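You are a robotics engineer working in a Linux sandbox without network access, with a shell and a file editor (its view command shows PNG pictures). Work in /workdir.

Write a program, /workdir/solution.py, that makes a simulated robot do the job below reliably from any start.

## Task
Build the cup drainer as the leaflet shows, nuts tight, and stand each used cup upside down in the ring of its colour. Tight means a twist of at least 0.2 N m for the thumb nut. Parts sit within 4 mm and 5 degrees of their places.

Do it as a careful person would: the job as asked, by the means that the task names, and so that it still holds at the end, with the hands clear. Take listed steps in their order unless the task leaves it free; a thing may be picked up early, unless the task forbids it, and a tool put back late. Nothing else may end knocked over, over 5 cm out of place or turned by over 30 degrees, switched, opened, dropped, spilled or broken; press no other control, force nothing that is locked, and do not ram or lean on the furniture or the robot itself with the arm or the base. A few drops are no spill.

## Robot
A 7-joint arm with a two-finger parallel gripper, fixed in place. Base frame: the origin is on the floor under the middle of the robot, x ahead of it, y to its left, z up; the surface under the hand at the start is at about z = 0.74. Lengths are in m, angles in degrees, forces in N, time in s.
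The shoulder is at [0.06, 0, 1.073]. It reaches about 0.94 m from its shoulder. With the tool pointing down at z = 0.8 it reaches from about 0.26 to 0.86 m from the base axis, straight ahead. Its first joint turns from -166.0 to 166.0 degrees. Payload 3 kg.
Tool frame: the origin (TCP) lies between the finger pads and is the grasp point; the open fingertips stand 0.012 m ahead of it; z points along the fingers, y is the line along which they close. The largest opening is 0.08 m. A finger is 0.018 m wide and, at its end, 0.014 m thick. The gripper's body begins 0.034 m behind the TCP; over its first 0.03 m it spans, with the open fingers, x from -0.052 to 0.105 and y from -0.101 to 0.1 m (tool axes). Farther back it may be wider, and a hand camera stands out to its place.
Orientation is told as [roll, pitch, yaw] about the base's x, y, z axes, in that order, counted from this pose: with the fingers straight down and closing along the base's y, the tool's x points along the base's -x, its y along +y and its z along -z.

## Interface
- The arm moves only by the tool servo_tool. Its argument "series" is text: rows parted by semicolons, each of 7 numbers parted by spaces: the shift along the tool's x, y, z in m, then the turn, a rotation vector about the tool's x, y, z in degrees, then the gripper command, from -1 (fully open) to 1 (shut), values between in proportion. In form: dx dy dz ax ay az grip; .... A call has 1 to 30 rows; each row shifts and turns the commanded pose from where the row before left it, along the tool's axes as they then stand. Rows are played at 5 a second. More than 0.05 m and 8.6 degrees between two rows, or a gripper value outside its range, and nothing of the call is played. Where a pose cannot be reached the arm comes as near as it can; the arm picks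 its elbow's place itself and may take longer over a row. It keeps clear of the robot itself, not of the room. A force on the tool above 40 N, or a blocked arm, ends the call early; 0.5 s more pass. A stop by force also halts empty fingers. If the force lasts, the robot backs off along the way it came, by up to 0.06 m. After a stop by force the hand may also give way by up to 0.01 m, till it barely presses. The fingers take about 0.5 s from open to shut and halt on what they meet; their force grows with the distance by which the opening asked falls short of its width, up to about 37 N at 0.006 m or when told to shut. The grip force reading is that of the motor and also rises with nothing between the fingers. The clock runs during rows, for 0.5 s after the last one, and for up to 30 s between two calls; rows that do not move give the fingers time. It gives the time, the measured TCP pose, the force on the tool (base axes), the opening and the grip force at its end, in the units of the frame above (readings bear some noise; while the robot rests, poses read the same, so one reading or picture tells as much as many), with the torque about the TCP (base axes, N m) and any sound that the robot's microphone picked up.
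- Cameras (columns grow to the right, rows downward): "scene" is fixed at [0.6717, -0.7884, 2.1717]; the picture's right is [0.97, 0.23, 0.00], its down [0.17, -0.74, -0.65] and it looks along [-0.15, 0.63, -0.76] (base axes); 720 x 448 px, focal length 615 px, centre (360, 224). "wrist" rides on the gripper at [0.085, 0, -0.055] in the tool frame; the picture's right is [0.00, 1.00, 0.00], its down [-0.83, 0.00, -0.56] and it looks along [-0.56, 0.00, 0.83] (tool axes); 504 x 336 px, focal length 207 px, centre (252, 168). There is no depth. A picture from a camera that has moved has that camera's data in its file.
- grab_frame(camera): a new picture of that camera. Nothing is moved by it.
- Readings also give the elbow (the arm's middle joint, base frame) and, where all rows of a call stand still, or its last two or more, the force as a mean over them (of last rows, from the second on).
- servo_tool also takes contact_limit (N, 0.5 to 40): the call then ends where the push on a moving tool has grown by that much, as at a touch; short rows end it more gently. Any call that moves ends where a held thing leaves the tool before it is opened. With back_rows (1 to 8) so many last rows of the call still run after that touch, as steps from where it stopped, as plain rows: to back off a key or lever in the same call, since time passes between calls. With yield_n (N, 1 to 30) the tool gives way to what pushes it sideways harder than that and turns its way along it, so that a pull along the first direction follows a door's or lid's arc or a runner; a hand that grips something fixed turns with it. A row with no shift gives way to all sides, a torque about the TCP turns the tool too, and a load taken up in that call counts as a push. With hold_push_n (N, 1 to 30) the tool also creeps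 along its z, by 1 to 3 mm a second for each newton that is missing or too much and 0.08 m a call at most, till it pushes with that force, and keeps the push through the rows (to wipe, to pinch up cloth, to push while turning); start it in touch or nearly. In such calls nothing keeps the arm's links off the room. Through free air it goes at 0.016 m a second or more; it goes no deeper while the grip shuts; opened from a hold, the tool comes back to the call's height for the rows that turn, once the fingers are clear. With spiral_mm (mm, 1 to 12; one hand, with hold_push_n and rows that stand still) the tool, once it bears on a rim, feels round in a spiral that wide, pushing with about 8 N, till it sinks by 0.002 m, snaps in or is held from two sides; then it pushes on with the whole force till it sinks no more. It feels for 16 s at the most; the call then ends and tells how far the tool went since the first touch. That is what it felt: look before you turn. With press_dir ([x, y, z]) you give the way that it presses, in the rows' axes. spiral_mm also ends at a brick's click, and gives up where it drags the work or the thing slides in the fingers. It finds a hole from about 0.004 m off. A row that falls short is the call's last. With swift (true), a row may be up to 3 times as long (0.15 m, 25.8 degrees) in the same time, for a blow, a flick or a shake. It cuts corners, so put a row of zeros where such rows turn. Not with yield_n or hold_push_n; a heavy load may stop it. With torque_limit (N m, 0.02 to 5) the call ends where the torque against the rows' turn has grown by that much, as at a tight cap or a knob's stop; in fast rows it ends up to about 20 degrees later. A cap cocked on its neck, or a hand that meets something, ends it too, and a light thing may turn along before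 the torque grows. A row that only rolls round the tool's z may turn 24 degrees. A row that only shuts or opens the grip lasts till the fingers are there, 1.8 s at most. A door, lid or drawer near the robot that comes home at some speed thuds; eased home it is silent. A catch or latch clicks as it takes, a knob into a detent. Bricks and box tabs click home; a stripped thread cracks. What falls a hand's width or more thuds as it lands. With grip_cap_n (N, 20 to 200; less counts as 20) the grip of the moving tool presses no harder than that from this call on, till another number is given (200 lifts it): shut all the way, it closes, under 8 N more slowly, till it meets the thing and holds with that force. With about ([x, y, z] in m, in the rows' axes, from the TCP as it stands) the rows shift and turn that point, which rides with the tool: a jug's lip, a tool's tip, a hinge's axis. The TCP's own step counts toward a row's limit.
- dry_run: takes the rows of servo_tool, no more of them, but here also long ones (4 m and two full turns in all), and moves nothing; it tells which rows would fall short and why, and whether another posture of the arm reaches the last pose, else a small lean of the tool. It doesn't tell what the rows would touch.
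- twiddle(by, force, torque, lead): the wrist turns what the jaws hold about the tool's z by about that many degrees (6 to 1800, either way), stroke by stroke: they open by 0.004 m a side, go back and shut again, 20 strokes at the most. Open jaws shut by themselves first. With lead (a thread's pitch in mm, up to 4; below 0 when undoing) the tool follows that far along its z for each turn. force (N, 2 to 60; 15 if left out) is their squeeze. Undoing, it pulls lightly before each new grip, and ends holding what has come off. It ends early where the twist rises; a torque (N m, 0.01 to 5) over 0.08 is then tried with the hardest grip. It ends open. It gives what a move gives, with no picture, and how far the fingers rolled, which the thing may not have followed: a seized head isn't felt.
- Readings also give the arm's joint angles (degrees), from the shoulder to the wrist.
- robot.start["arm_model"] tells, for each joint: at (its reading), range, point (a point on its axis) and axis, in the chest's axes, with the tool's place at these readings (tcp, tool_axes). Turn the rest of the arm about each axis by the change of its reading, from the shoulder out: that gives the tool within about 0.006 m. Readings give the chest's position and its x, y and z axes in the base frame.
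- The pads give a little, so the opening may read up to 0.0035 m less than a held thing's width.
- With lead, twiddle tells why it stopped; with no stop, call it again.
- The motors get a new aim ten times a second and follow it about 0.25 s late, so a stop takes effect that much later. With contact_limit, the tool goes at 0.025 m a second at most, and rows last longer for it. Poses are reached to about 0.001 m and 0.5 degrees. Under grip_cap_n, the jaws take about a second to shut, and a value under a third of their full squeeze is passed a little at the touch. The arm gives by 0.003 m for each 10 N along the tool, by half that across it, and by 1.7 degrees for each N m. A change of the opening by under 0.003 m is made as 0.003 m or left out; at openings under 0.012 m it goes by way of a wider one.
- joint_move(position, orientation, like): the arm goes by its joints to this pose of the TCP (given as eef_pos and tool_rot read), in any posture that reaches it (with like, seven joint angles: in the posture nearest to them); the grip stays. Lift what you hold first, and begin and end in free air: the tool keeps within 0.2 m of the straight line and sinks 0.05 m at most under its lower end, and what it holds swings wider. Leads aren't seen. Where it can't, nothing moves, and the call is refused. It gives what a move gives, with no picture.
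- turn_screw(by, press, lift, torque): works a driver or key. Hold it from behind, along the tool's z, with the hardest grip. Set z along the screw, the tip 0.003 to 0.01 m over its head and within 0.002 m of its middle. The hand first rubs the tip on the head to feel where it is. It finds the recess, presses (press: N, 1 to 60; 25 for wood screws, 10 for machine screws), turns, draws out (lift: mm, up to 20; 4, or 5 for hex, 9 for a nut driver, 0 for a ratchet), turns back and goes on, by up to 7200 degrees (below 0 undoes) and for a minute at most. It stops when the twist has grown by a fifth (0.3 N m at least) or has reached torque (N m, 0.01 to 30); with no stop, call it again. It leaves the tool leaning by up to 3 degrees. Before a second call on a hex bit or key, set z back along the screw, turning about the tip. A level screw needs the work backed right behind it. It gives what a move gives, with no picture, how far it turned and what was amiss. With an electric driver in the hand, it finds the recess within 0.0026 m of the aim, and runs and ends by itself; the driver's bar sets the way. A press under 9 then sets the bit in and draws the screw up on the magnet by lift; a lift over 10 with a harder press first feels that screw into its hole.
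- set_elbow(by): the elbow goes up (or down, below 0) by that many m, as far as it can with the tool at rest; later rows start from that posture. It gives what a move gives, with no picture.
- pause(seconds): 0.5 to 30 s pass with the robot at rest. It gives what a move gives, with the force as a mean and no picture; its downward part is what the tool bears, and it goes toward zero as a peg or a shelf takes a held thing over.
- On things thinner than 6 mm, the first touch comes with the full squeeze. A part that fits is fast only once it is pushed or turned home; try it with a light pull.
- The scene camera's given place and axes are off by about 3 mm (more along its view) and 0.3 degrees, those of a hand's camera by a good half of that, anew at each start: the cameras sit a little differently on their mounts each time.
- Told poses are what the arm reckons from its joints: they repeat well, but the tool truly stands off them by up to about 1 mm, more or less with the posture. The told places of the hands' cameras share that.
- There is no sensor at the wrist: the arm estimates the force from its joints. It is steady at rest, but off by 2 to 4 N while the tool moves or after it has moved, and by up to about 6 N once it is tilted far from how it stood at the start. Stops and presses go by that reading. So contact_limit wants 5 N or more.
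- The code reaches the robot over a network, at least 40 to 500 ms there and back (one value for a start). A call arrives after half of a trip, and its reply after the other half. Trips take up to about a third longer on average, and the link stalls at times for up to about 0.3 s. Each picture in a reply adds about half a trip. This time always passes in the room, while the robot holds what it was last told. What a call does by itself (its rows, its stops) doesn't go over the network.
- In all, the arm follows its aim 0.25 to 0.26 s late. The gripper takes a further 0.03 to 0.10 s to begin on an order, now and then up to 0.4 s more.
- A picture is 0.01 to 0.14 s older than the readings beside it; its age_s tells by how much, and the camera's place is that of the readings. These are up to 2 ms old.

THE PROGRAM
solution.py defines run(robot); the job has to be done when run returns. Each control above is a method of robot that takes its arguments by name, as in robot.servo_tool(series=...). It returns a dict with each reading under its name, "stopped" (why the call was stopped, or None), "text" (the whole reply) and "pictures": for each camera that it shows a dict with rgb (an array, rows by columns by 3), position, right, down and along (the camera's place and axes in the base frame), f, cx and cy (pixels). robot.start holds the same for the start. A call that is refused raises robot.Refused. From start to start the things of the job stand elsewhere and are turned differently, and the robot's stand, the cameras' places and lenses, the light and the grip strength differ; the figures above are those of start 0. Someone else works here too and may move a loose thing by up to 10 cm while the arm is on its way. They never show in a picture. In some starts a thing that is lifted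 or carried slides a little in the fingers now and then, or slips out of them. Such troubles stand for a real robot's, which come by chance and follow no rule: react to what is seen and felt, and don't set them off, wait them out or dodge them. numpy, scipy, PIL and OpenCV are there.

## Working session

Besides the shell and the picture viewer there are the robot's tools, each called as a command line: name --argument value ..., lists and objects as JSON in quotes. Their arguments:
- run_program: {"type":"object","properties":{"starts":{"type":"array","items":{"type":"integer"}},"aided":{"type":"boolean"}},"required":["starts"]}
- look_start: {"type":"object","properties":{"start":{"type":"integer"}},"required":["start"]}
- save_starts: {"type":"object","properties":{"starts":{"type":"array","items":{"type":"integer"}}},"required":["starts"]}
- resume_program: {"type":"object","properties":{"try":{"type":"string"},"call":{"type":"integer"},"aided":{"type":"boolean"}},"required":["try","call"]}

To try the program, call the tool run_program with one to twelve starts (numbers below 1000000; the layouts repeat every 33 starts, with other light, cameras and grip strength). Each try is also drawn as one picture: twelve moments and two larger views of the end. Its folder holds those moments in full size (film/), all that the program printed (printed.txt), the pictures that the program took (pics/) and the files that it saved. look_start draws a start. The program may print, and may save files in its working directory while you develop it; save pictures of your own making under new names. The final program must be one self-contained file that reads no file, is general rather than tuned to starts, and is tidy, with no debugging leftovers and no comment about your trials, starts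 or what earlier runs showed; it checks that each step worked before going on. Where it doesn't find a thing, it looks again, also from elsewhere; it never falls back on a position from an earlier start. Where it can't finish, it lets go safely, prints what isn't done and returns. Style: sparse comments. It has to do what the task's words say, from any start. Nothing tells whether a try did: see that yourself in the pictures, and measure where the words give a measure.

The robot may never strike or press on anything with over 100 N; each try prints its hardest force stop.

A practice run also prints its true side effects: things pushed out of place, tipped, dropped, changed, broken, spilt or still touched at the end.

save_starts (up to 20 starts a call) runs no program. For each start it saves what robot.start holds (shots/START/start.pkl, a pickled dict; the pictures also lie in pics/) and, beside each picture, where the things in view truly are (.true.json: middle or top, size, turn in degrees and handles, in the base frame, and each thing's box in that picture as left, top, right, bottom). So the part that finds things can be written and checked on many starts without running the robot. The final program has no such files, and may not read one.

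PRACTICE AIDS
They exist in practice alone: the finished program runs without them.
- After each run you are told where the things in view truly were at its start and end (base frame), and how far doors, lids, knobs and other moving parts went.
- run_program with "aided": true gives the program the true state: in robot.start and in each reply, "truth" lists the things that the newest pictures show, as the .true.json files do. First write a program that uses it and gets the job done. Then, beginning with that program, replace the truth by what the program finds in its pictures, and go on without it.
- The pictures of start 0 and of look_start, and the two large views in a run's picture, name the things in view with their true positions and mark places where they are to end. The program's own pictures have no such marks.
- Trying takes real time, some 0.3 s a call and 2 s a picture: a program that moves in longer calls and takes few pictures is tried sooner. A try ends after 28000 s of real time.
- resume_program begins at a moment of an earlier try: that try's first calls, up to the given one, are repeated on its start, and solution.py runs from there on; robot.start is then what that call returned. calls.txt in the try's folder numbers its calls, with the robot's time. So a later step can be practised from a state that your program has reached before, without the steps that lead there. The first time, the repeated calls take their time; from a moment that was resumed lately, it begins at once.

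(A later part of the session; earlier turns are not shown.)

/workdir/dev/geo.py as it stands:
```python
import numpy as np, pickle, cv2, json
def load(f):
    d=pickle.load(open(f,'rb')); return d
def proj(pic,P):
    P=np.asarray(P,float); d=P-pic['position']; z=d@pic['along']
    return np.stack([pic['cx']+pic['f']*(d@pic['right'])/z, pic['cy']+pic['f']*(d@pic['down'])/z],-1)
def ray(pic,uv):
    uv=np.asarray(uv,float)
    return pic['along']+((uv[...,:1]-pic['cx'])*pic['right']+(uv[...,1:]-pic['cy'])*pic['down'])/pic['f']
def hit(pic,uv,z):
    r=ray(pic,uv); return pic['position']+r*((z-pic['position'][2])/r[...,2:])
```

View /workdir/view/m.png

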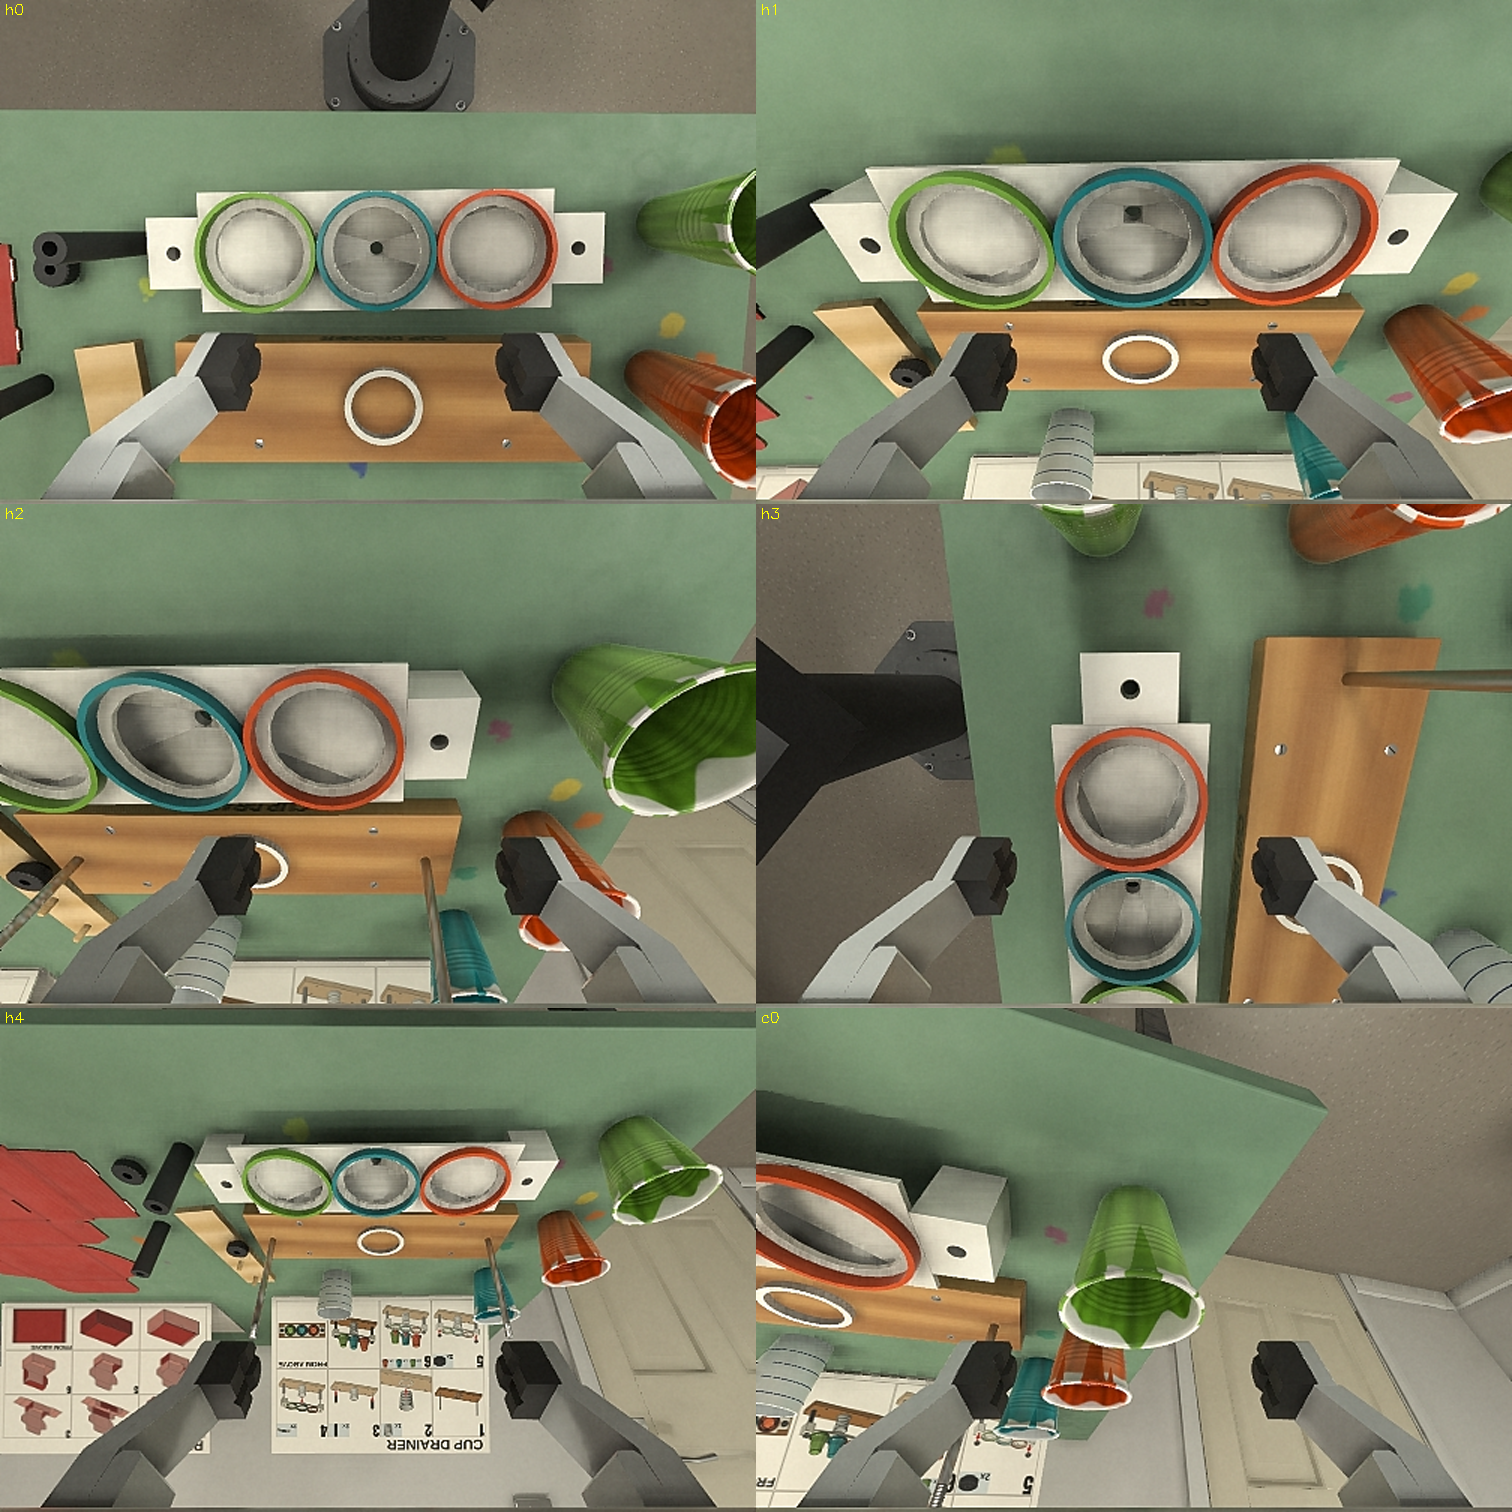

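View /workdir/view/m2.png

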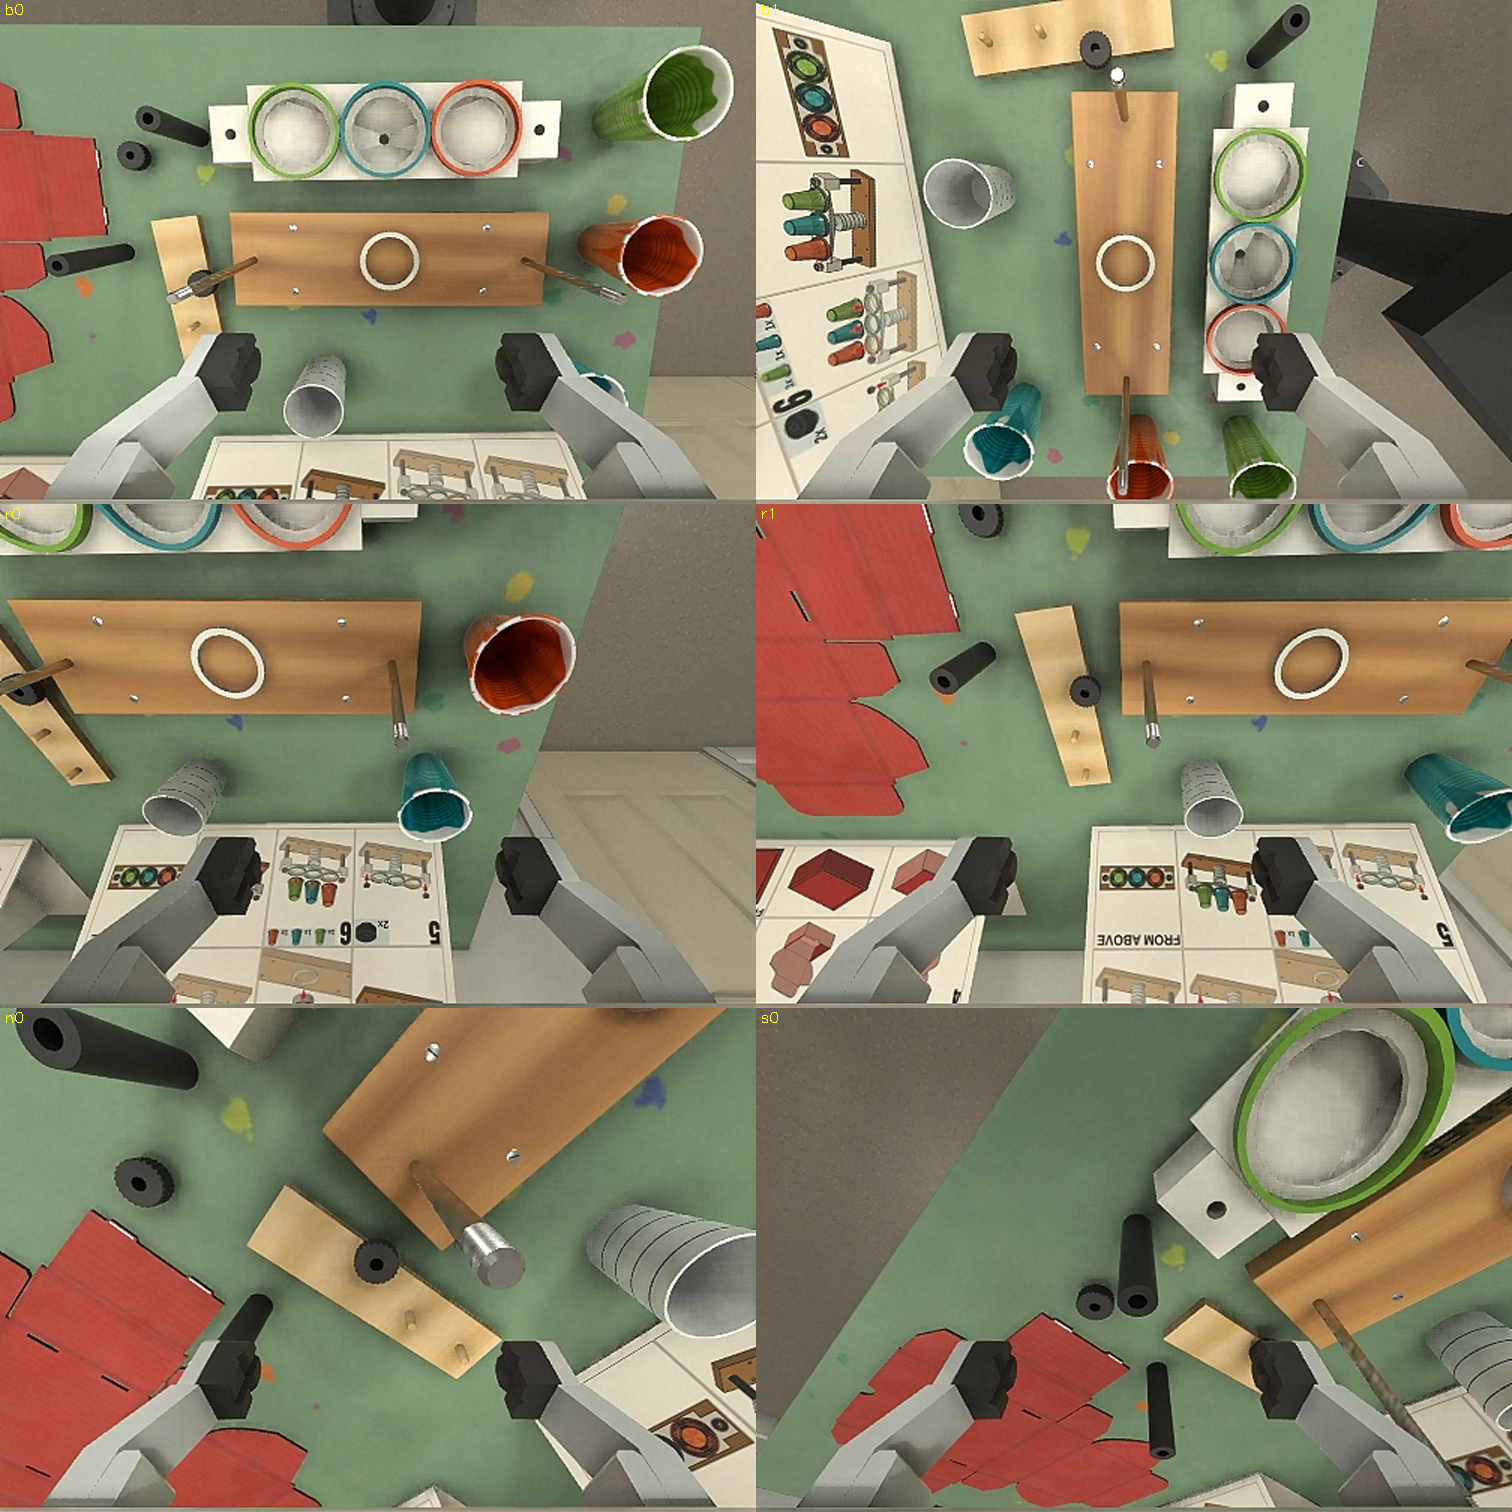

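```bash
cd /workdir; cat >> dev/geo.py <<'E'
def ortho(pic,o,ex,ey,w,h,res):
    xs=(np.arange(int(w/res))-int(w/res)//2)*res; ys=(np.arange(int(h/res))-int(h/res)//2)*res
    P=np.array(o)+xs[None,:,None]*np.array(ex)+ys[:,None,None]*np.array(ey)
    uv=proj(pic,P).astype(np.float32)-0.5
    return cv2.remap(pic['rgb'],uv[...,0],uv[...,1],cv2.INTER_CUBIC)
def grid(im,res,step=0.01):
    im=im.copy(); h,w=im.shape[:2]
    for k in range(-40,41):
        x=int(round(w//2+k*step/res)); y=int(round(h//2+k*step/res))
        L=12 if k%5==0 else 5
        cv2.line(im,(x,0),(x,L),(255,255,0),1); cv2.line(im,(0,y),(L,y),(255,255,0),1)
    return im
E
python3 - <<'E'
import sys; sys.path.insert(0,'dev')
from geo import *
D='runs/005_start3/'
u=np.array([0.707,-0.707,0]); n=np.array([0.707,0.707,0])
ims=[grid(ortho(load(D+k+'.pkl')['pic'],[0.483,0.381,0.76],u,-n,0.4,0.12,0.0003),0.0003) for k in ('b0','b1','b2')]
a=np.radians(-44); u=np.array([np.cos(a),np.sin(a),0]); n=np.array([-np.sin(a),np.cos(a),0])
ims+=[grid(ortho(load(D+k+'.pkl')['pic'],[0.397,0.304,0.784],u,-n,0.4,0.11,0.0003),0.0003) for k in ('h0','h1')]
cv2.imwrite('view/m.png',np.vstack(ims)[...,::-1])
E
```

```text
(no output)
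```

View /workdir/view/m.png

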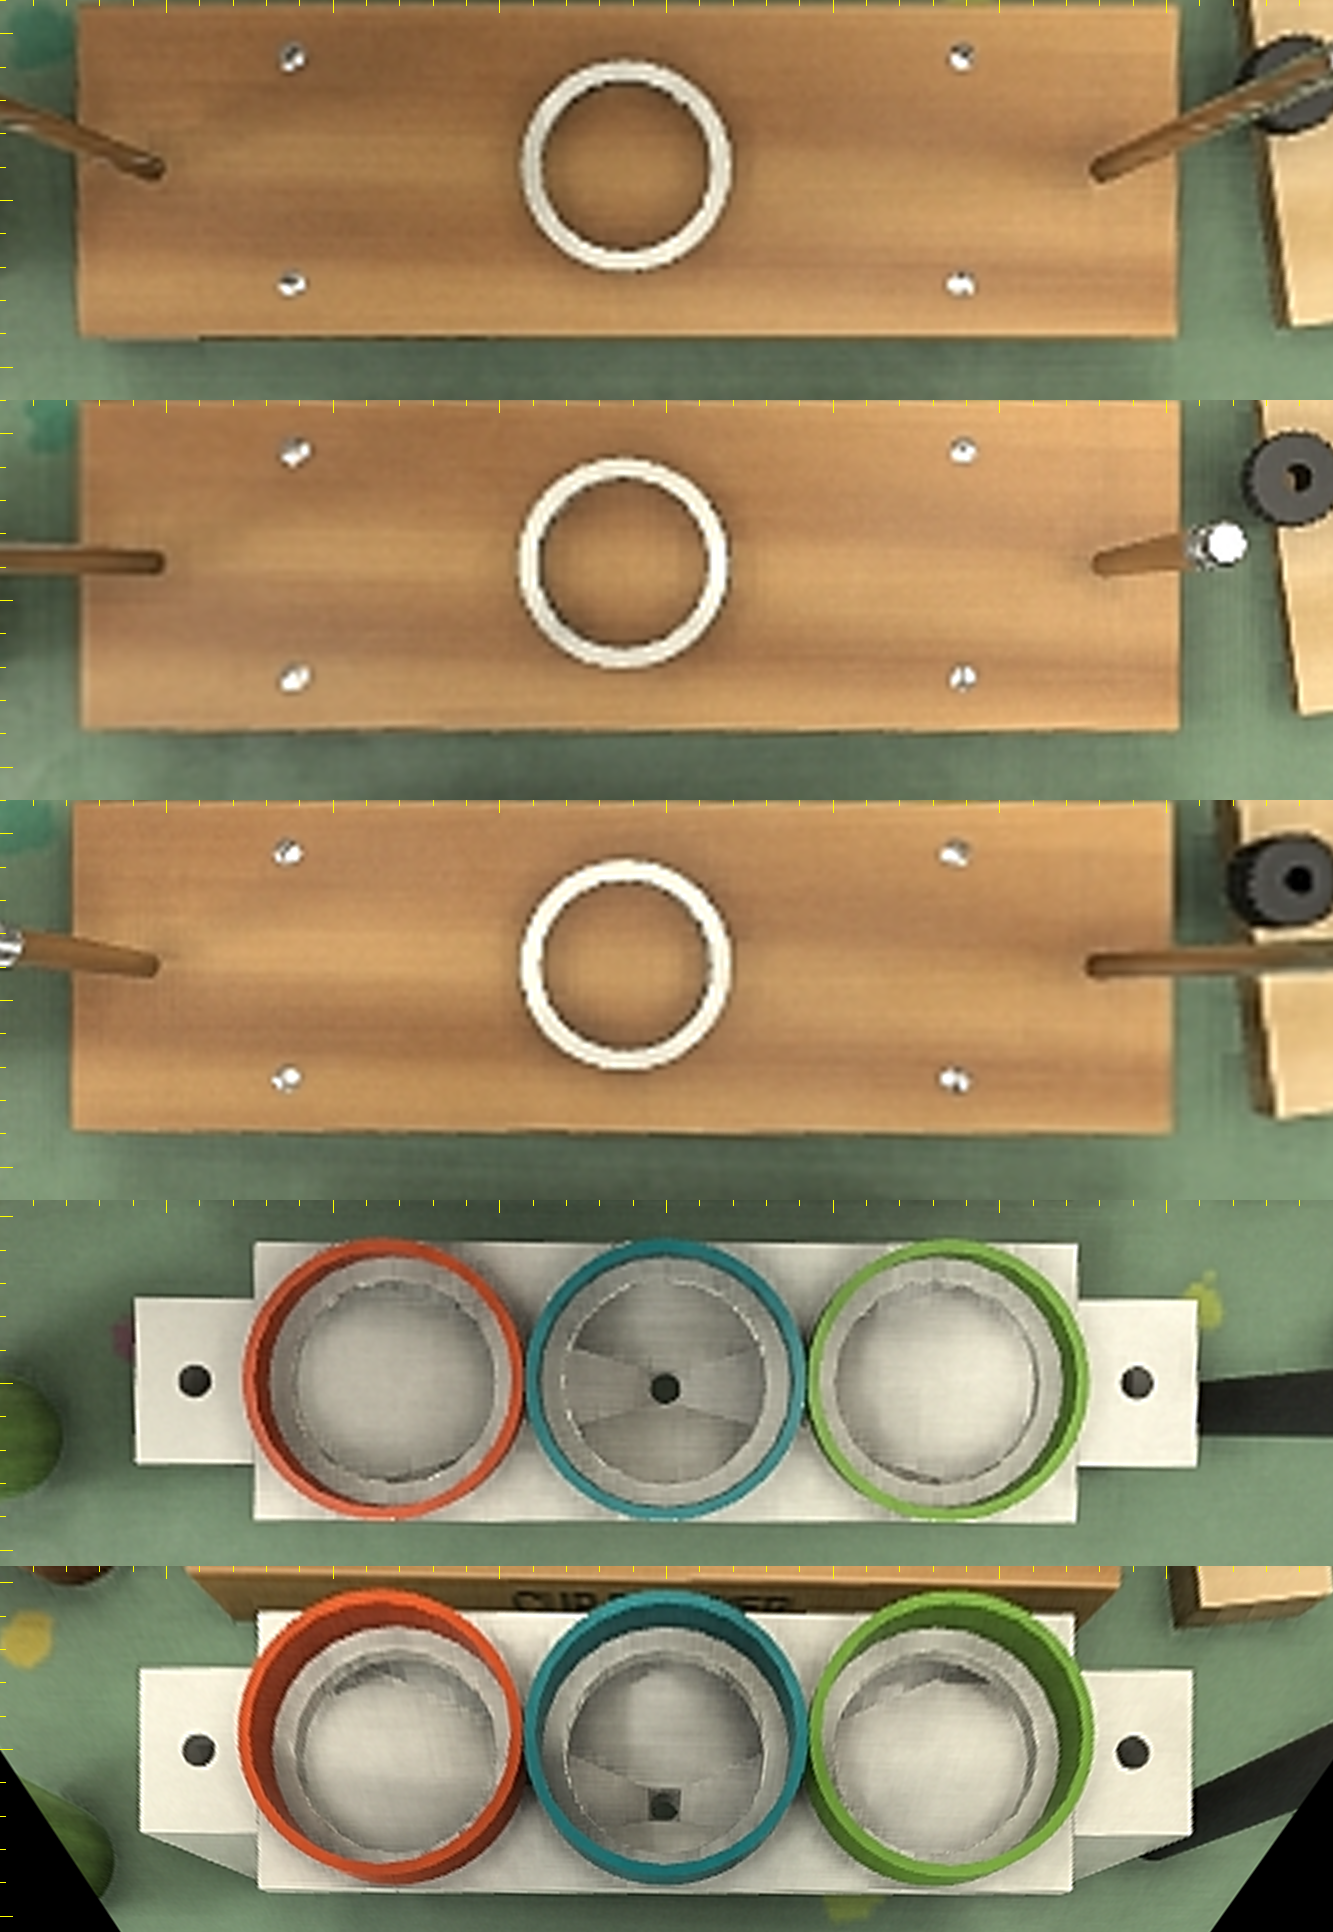

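```bash
cd /workdir; cat > dev/fit0.py <<'E'
import sys; sys.path.insert(0,'dev')
from geo import *
from scipy.optimize import least_squares
from scipy.spatial.transform import Rotation as Rot
from scipy.ndimage import map_coordinates
def corr(pic,m):
    C=np.array([pic['right'],pic['down'],pic['along']]).T
    U,_,Vt=np.linalg.svd(C); C=U@Vt
    q=dict(pic); q['position']=pic['position']+C@m[:3]; C=C@Rot.from_rotvec(m[3:6]).as_matrix()
    q['right'],q['down'],q['along']=C.T; return q
def circ(c,r,n=40,a0=0,a1=360):
    a=np.radians(np.linspace(a0,a1,n,endpoint=False)); P=np.array(c)+r*np.c_[np.cos(a),np.sin(a),0*a]; return P,np.c_[-np.sin(a),np.cos(a),0*a]
def seg(a,b,n=12):
    a=np.array(a,float);b=np.array(b,float); t=np.linspace(0.08,0.92,n)[:,None]; return a+(b-a)*t,np.tile((b-a)/np.linalg.norm(b-a),(n,1))
def place(curves,x,y,yaw):
    R=Rot.from_euler('z',yaw).as_matrix()
    return np.vstack([c[0] for c in curves])@R.T+[x,y,0],np.vstack([c[1] for c in curves])@R.T
def normals(pic,P,T):
    uv=proj(pic,P); t=proj(pic,P+T*1e-4)-uv; t/=np.linalg.norm(t,axis=1)[:,None]; return uv,np.c_[t[:,1],-t[:,0]]
def search(pic,uv,n,w):
    s=np.arange(-w,w+.01,0.25); X=uv[:,None]+s[None,:,None]*n[:,None]-0.5
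    im=cv2.GaussianBlur(pic['rgb'].astype(np.float32),(0,0),0.7)
    pr=np.stack([map_coordinates(im[...,c],[X[...,1],X[...,0]],order=3,mode='nearest') for c in range(3)],-1)
    g=np.linalg.norm(np.gradient(pr,axis=1),axis=2)*4
    k=np.argmax(g*(1-0.3*(s/w)**2),1); ok=(k>0)&(k<len(s)-1)&(g.max(1)>12)&(uv[:,0]>4)&(uv[:,0]<500)&(uv[:,1]>4)&(uv[:,1]<215)|(k>0)&(k<len(s)-1)&(g.max(1)>12)&(abs(uv[:,0]-252)<65)&(uv[:,1]<325)&(uv[:,1]>4)
    return uv+s[k][:,None]*n,ok
def fit(pics,model,p,ws=(4,2.5,1.5,1.5)):
    names=list(p); x=np.array([p[k] for k in names]+[0]*6,float)
    for w in ws:
        obs=[]
        for pic in pics:
            q=corr(pic,x[-6:]); P,T=model(dict(zip(names,x)),q); uv,n=normals(q,P,T); e,ok=search(q,uv,n,w); obs.append((e,n,ok))
        def res(x):
            r=[]
            for pic,(e,n,ok) in zip(pics,obs):
                q=corr(pic,x[-6:]); P,T=model(dict(zip(names,x)),q); r.append((((proj(q,P)-e)*n).sum(1))[ok])
            return np.concatenate(r+[x[-6:-3]/0.001,x[-3:]/0.002])
        s=least_squares(res,x,loss='cauchy',f_scale=0.3,x_scale=1e-3); x=s.x
    print('med',np.median(abs(s.fun)),{k:round(float(v)*1000,2) for k,v in zip(names,x)},np.round(x[-6:-3]*1000,2),np.round(np.degrees(x[-3:]),2))
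    return dict(zip(names,x)),x[-6:]
def draw(pic,P,sc=3):
    im=cv2.resize(pic['rgb'],None,fx=sc,fy=sc,interpolation=cv2.INTER_CUBIC)
    for u in proj(pic,P):
        if np.all(np.abs(u)<2000): cv2.circle(im,(int(u[0]*sc*4-2),int(u[1]*sc*4-2)),4,(255,0,255),-1,cv2.LINE_AA,2)
    return im[...,::-1]
def sil(c0,r0,c1,r1,cam,n=10):
    out=[]
    c0=np.array(c0,float);c1=np.array(c1,float); ax=(c1-c0)/np.linalg.norm(c1-c0); d=cam-c0; h=d@ax; d=d-h*ax; D=np.linalg.norm(d); d/=D; e=np.cross(ax,d)
    k=(r1-r0)/np.linalg.norm(c1-c0); cs=np.clip((r0+k*h)/D,-1,1); sn=np.sqrt(1-cs*cs)
    for s in (1,-1):
        v=cs*d+s*sn*e; out.append(seg(c0+r0*v,c1+r1*v,n))
    return out
if __name__=='__main__':
    D='runs/005_start3/'
    pics=[load(D+k+'.pkl')['pic'] for k in 'b0 b1 b2 r0 r1 h0 h1 h2 h3 n0'.split()]
    def model(p,q):
        L,W,z=p['L'],p['W'],p['z']
        c=[seg((-L,-W,z),(L,-W,z),30),seg((L,-W,z),(L,W,z)),seg((L,W,z),(-L,W,z),30),seg((-L,W,z),(-L,-W,z)),circ((0,0,p['zr']),p['ro']),circ((0,0,p['zr']),p['ri'])]
        A=place(c,p['x'],p['y'],p['a'])
        c=[]
        for s in (-1,1):
            f=np.array([p['x']+s*p['rod']*np.cos(p['a']),p['y']+s*p['rod']*np.sin(p['a']),0])
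            c+=sil(f+[0,0,0.83],p['rr'],f+[0,0,0.885],p['rr'],q['position'])+[circ(f+[0,0,p['rz']],p['rt'],12)]
        C=place(c,0,0,0)
        z=p['hz'];c=[]
        for s in (-1,1):
            c+=[seg((-p['hL'],s*p['hW'],z),(p['hL'],s*p['hW'],z),20),seg((s*p['bL'],-p['bW'],p['bz']),(s*p['bL'],p['bW'],p['bz'])),circ((s*p['hh'],0,p['bz']),p['hr'],12)]
            for t in (-1,1): c+=[seg((s*0.128,t*p['bW'],p['bz']),(s*p['bL'],t*p['bW'],p['bz']),6),seg((s*p['hL'],t*0.027,z),(s*p['hL'],t*p['hW'],z),4)]
        for s in (-1,0,1): c+=[circ((s*p['pitch'],0,p['cz']),p['co']),circ((s*p['pitch'],0,p['cz']),p['ci']),circ((s*p['pitch'],0,z),p['open'])]
        B=place(c,p['hx'],p['hy'],p['ha'])
        return np.vstack([A[0],B[0],C[0]]),np.vstack([A[1],B[1],C[1]])
    p=dict(x=0.483-0.0085+0.0067,y=0.381+0.0085+0.0067,a=np.radians(-45),L=0.165,W=0.05,z=0.76,zr=0.765,ro=0.0312,ri=0.0255,rod=0.142,rr=0.004,rz=0.897,rt=0.003,
      hx=0.397,hy=0.304,ha=np.radians(-44),hz=0.782,bz=0.782,hL=0.124,hW=0.042,bL=0.16,bW=0.025,hh=0.142,hr=0.0047,pitch=0.082,cz=0.79,co=0.041,ci=0.0375,open=0.03)
    p,m=fit(pics,model,p)
    pickle.dump((p,m),open('dev/m3.pkl','wb'))
    ims=[draw(corr(pics[i],m),model(p,corr(pics[i],m))[0],2) for i in (3,9,6,7)]
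    cv2.imwrite('view/m.png',np.vstack([np.hstack(ims[:2]),np.hstack(ims[2:])]))
E
python3 dev/fit0.py
```

```text
med 0.24288058959124628 {'x': 481.83, 'y': 397.19, 'a': -786.39, 'L': 164.62, 'W': 49.55, 'z': 760.9, 'zr': 767.35, 'ro': 30.55, 'ri': 25.24, 'rod': 142.01, 'rr': 3.83, 'rz': 894.3, 'rt': 3.04, 'hx': 398.3, 'hy': 305.6, 'ha': -770.59, 'hz': 782.66, 'bz': 783.0, 'hL': 124.1, 'hW': 42.2, 'bL': 160.01, 'bW': 25.01, 'hh': 142.01, 'hr': 4.88, 'pitch': 81.98, 'cz': 791.07, 'co': 40.84, 'ci': 37.28, 'open': 30.76} [-0.43  1.95  0.12] [0.09 0.11 0.02]
```

View /workdir/view/m.png

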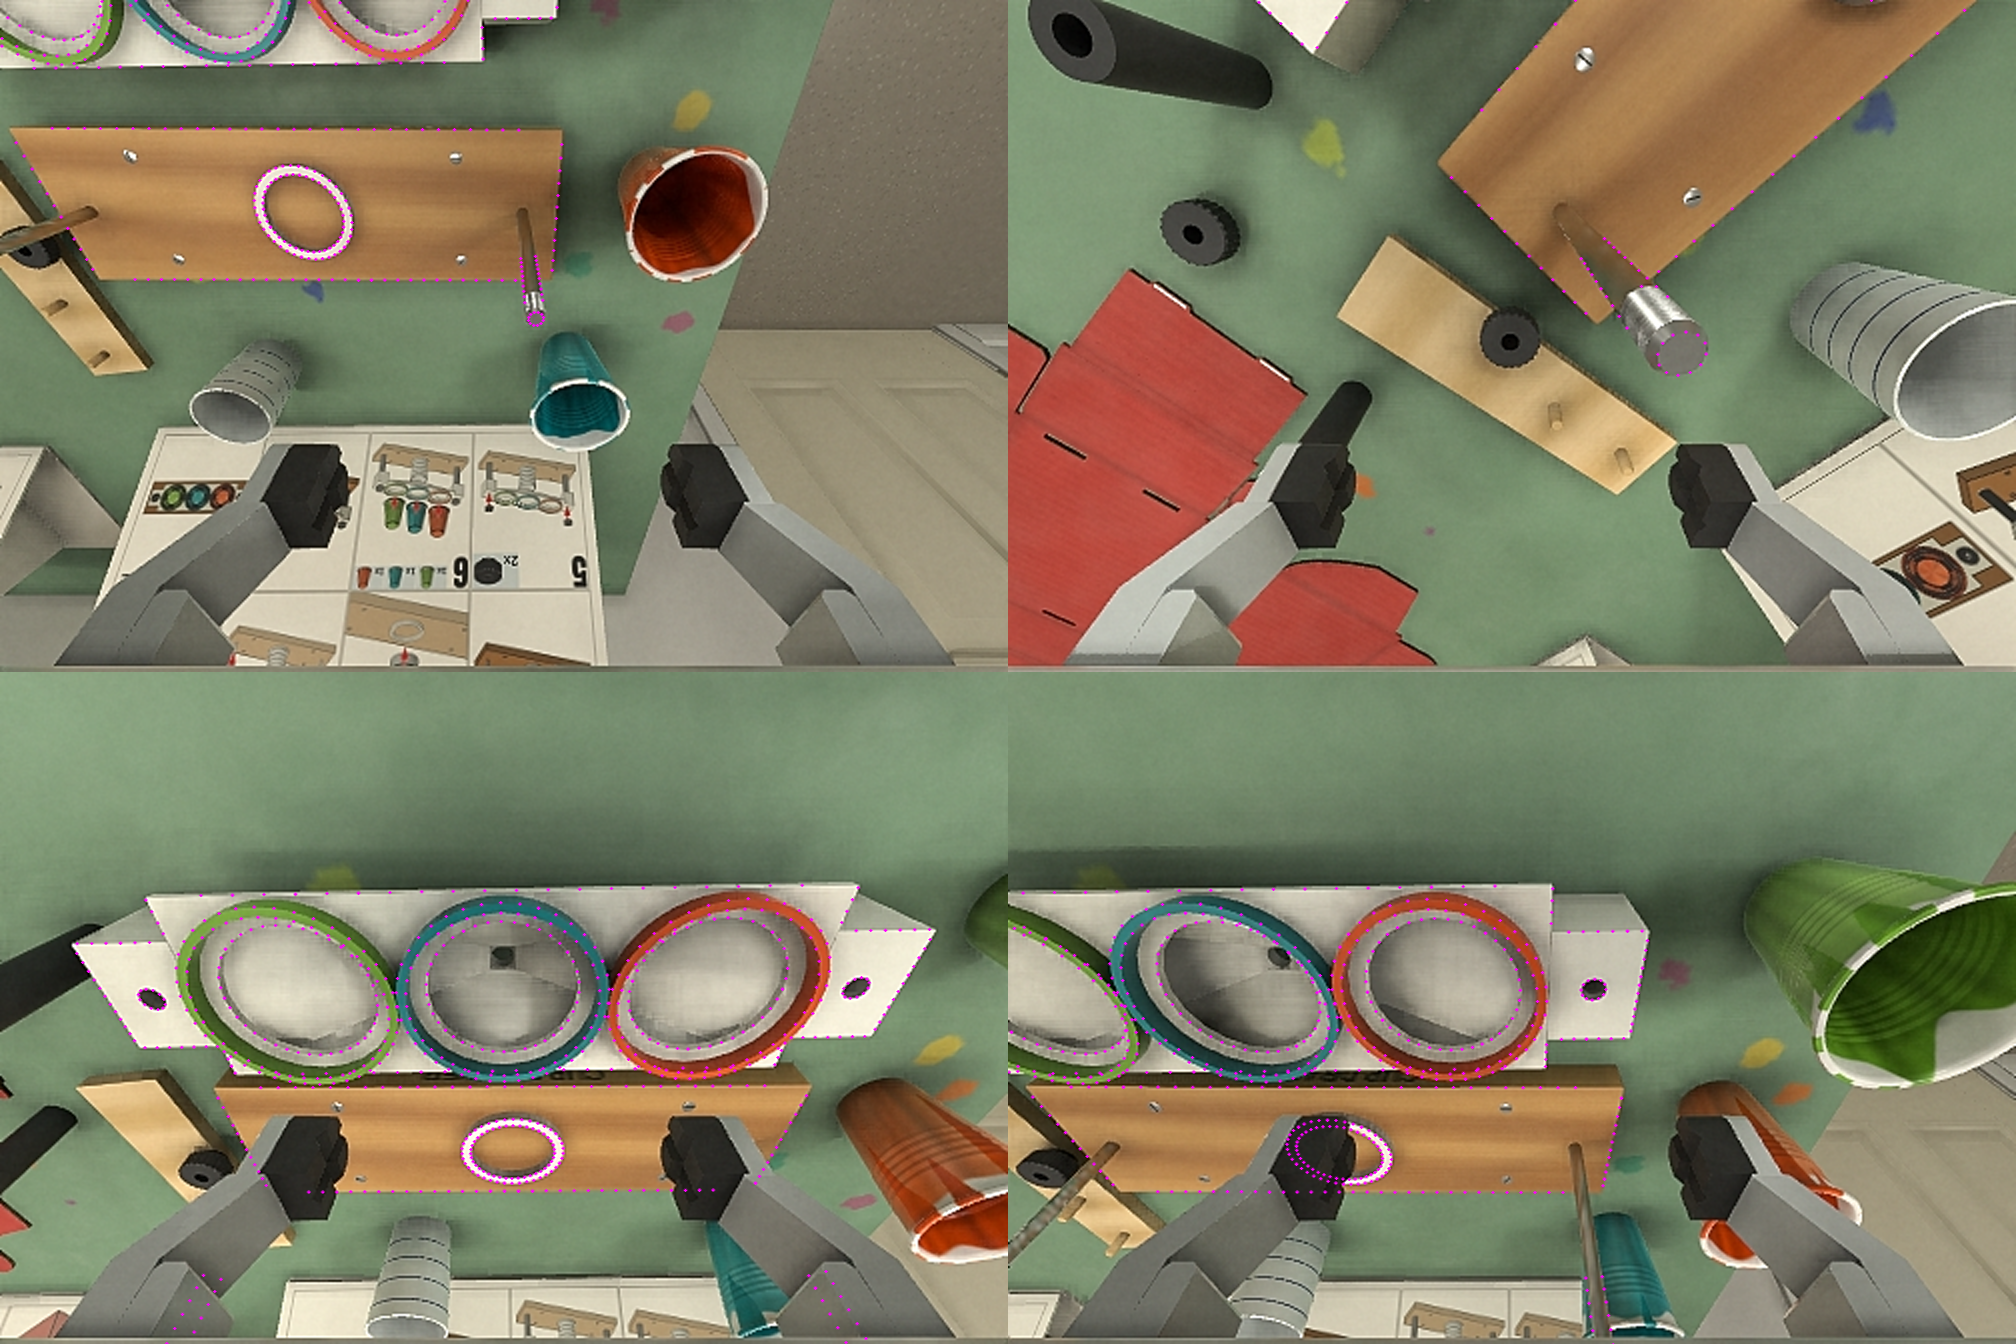

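```bash
cd /workdir; cat > dev/fit1.py <<'E'
from fit0 import *
import fit0
D='runs/005_start3/'
_,m=pickle.load(open('dev/m3.pkl','rb'))
def rev(p,q):
    c=np.array([p['x'],p['y'],0]); cam=q['position']; z0=p.get('z0',Z0)
    az=np.degrees(np.arctan2(*(cam-c)[[1,0]]))
    cs=[circ(c+[0,0,p['zt']],p['ro'],40),circ(c+[0,0,p['zt']],p['ri'],30),circ(c+[0,0,z0],p['r0'],12,az-60,az+60)]
    cs+=sil(c+[0,0,z0],p['r0'],c+[0,0,z0+HS],p['r1'],cam,14)
    return place(cs,0,0,0)
out=[]
for name,views,p,Z0,HS in [('green','c0 c1 h2 h4 b0',dict(x=.215,y=.4595,zt=.821,ro=.035,ri=.032,r0=.022,r1=.029),0.741,0.05),
  ('orange','r0 b0 h4 b2 c1',dict(x=.309,y=.5495,zt=.821,ro=.035,ri=.032,r0=.022,r1=.029),0.741,0.05),
  ('beaker','k0 n0 b1 r0 r1 b0',dict(x=.633,y=.4435,zt=.811,ro=.029,ri=.027,r0=.024,r1=.028),0.741,0.06),
  ('spacer','s0 n0 b0 h4 b1',dict(x=.533,y=.166,zt=.816,ro=.0095,ri=.0047,r0=.0095,r1=.0095),0.741,0.07),
  ('nut','s0 n0 b0',dict(x=.592,y=.136,zt=.756,ro=.0135,ri=.004,r0=.0135,r1=.0135),0.741,0.015)]:
    pics=[corr(load(D+k+'.pkl')['pic'],m) for k in views.split()]
    print(name); p,mm=fit(pics,rev,p)
    for i in (0,1):
        q=corr(pics[i],mm); P=rev(p,q)[0]; im=draw(q,P,4); c=proj(q,P).mean(0)*4
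        out.append(cv2.getRectSubPix(np.ascontiguousarray(im),(440,440),tuple(c)))
cv2.imwrite('view/m.png',np.vstack([np.hstack(out[:4]),np.hstack(out[4:8]),np.hstack(out[8:]+out[8:])]))
E
python3 dev/fit1.py; ls runs/005_start3/film; python3 - <<'E'
import cv2,pickle,numpy as np
ims=[]
for s,(x,y) in ((11,(280,100)),(16,(170,130)),(21,(300,60)),(6,(580,90)),(22,(250,90)),(24,(460,70))):
    im=pickle.load(open(f'/workdir/shots/{s}/start.pkl','rb'))['pictures']['scene']['rgb'][...,::-1]
    ims.append(cv2.resize(cv2.getRectSubPix(np.ascontiguousarray(im),(200,200),(x,max(y,100))),None,fx=2.4,fy=2.4,interpolation=cv2.INTER_CUBIC))
cv2.imwrite('/workdir/view/m2.png',np.vstack([np.hstack(ims[:3]),np.hstack(ims[3:])]))
E
```

```text
green
med 0.264879663726898 {'x': 214.79, 'y': 458.5, 'zt': 821.45, 'ro': 33.92, 'ri': 33.9, 'r0': 22.21, 'r1': 29.12} [-0.2  -0.69  0.3 ] [-0.01 -0.08 -0.06]
orange
med 0.2655295124992914 {'x': 307.48, 'y': 550.84, 'zt': 822.09, 'ro': 33.48, 'ri': 33.5, 'r0': 22.22, 'r1': 29.61} [ 2.92 -0.06 -1.22] [ 0.03 -0.29  0.01]
beaker
med 0.2525280792079669 {'x': 632.7, 'y': 443.91, 'zt': 812.04, 'ro': 28.3, 'ri': 28.3, 'r0': 24.15, 'r1': 28.35} [-0.69  0.08  0.07] [ 0.02  0.2  -0.08]
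spacer
med 0.01717231831043173 {'x': 532.56, 'y': 167.1, 'zt': 816.05, 'ro': 9.98, 'ri': 4.51, 'r0': 9.78, 'r1': 9.86} [ 0.58 -0.68  0.17] [-0.18 -0.07 -0.09]
nut
med 0.2239244169001423 {'x': 593.29, 'y': 134.49, 'zt': 750.33, 'ro': 13.85, 'ri': 4.05, 'r0': 14.29, 'r1': 13.92} [-1.68 -2.14  6.45] [ 0.   -0.01 -0.27]
00_0s.png
01_11s.png
02_19s.png
03_31s.png
04_43s.png
05_55s.png
06_61s.png
07_75s.png
08_86s.png
09_98s.png
10_103s.png
11_107s.png
```

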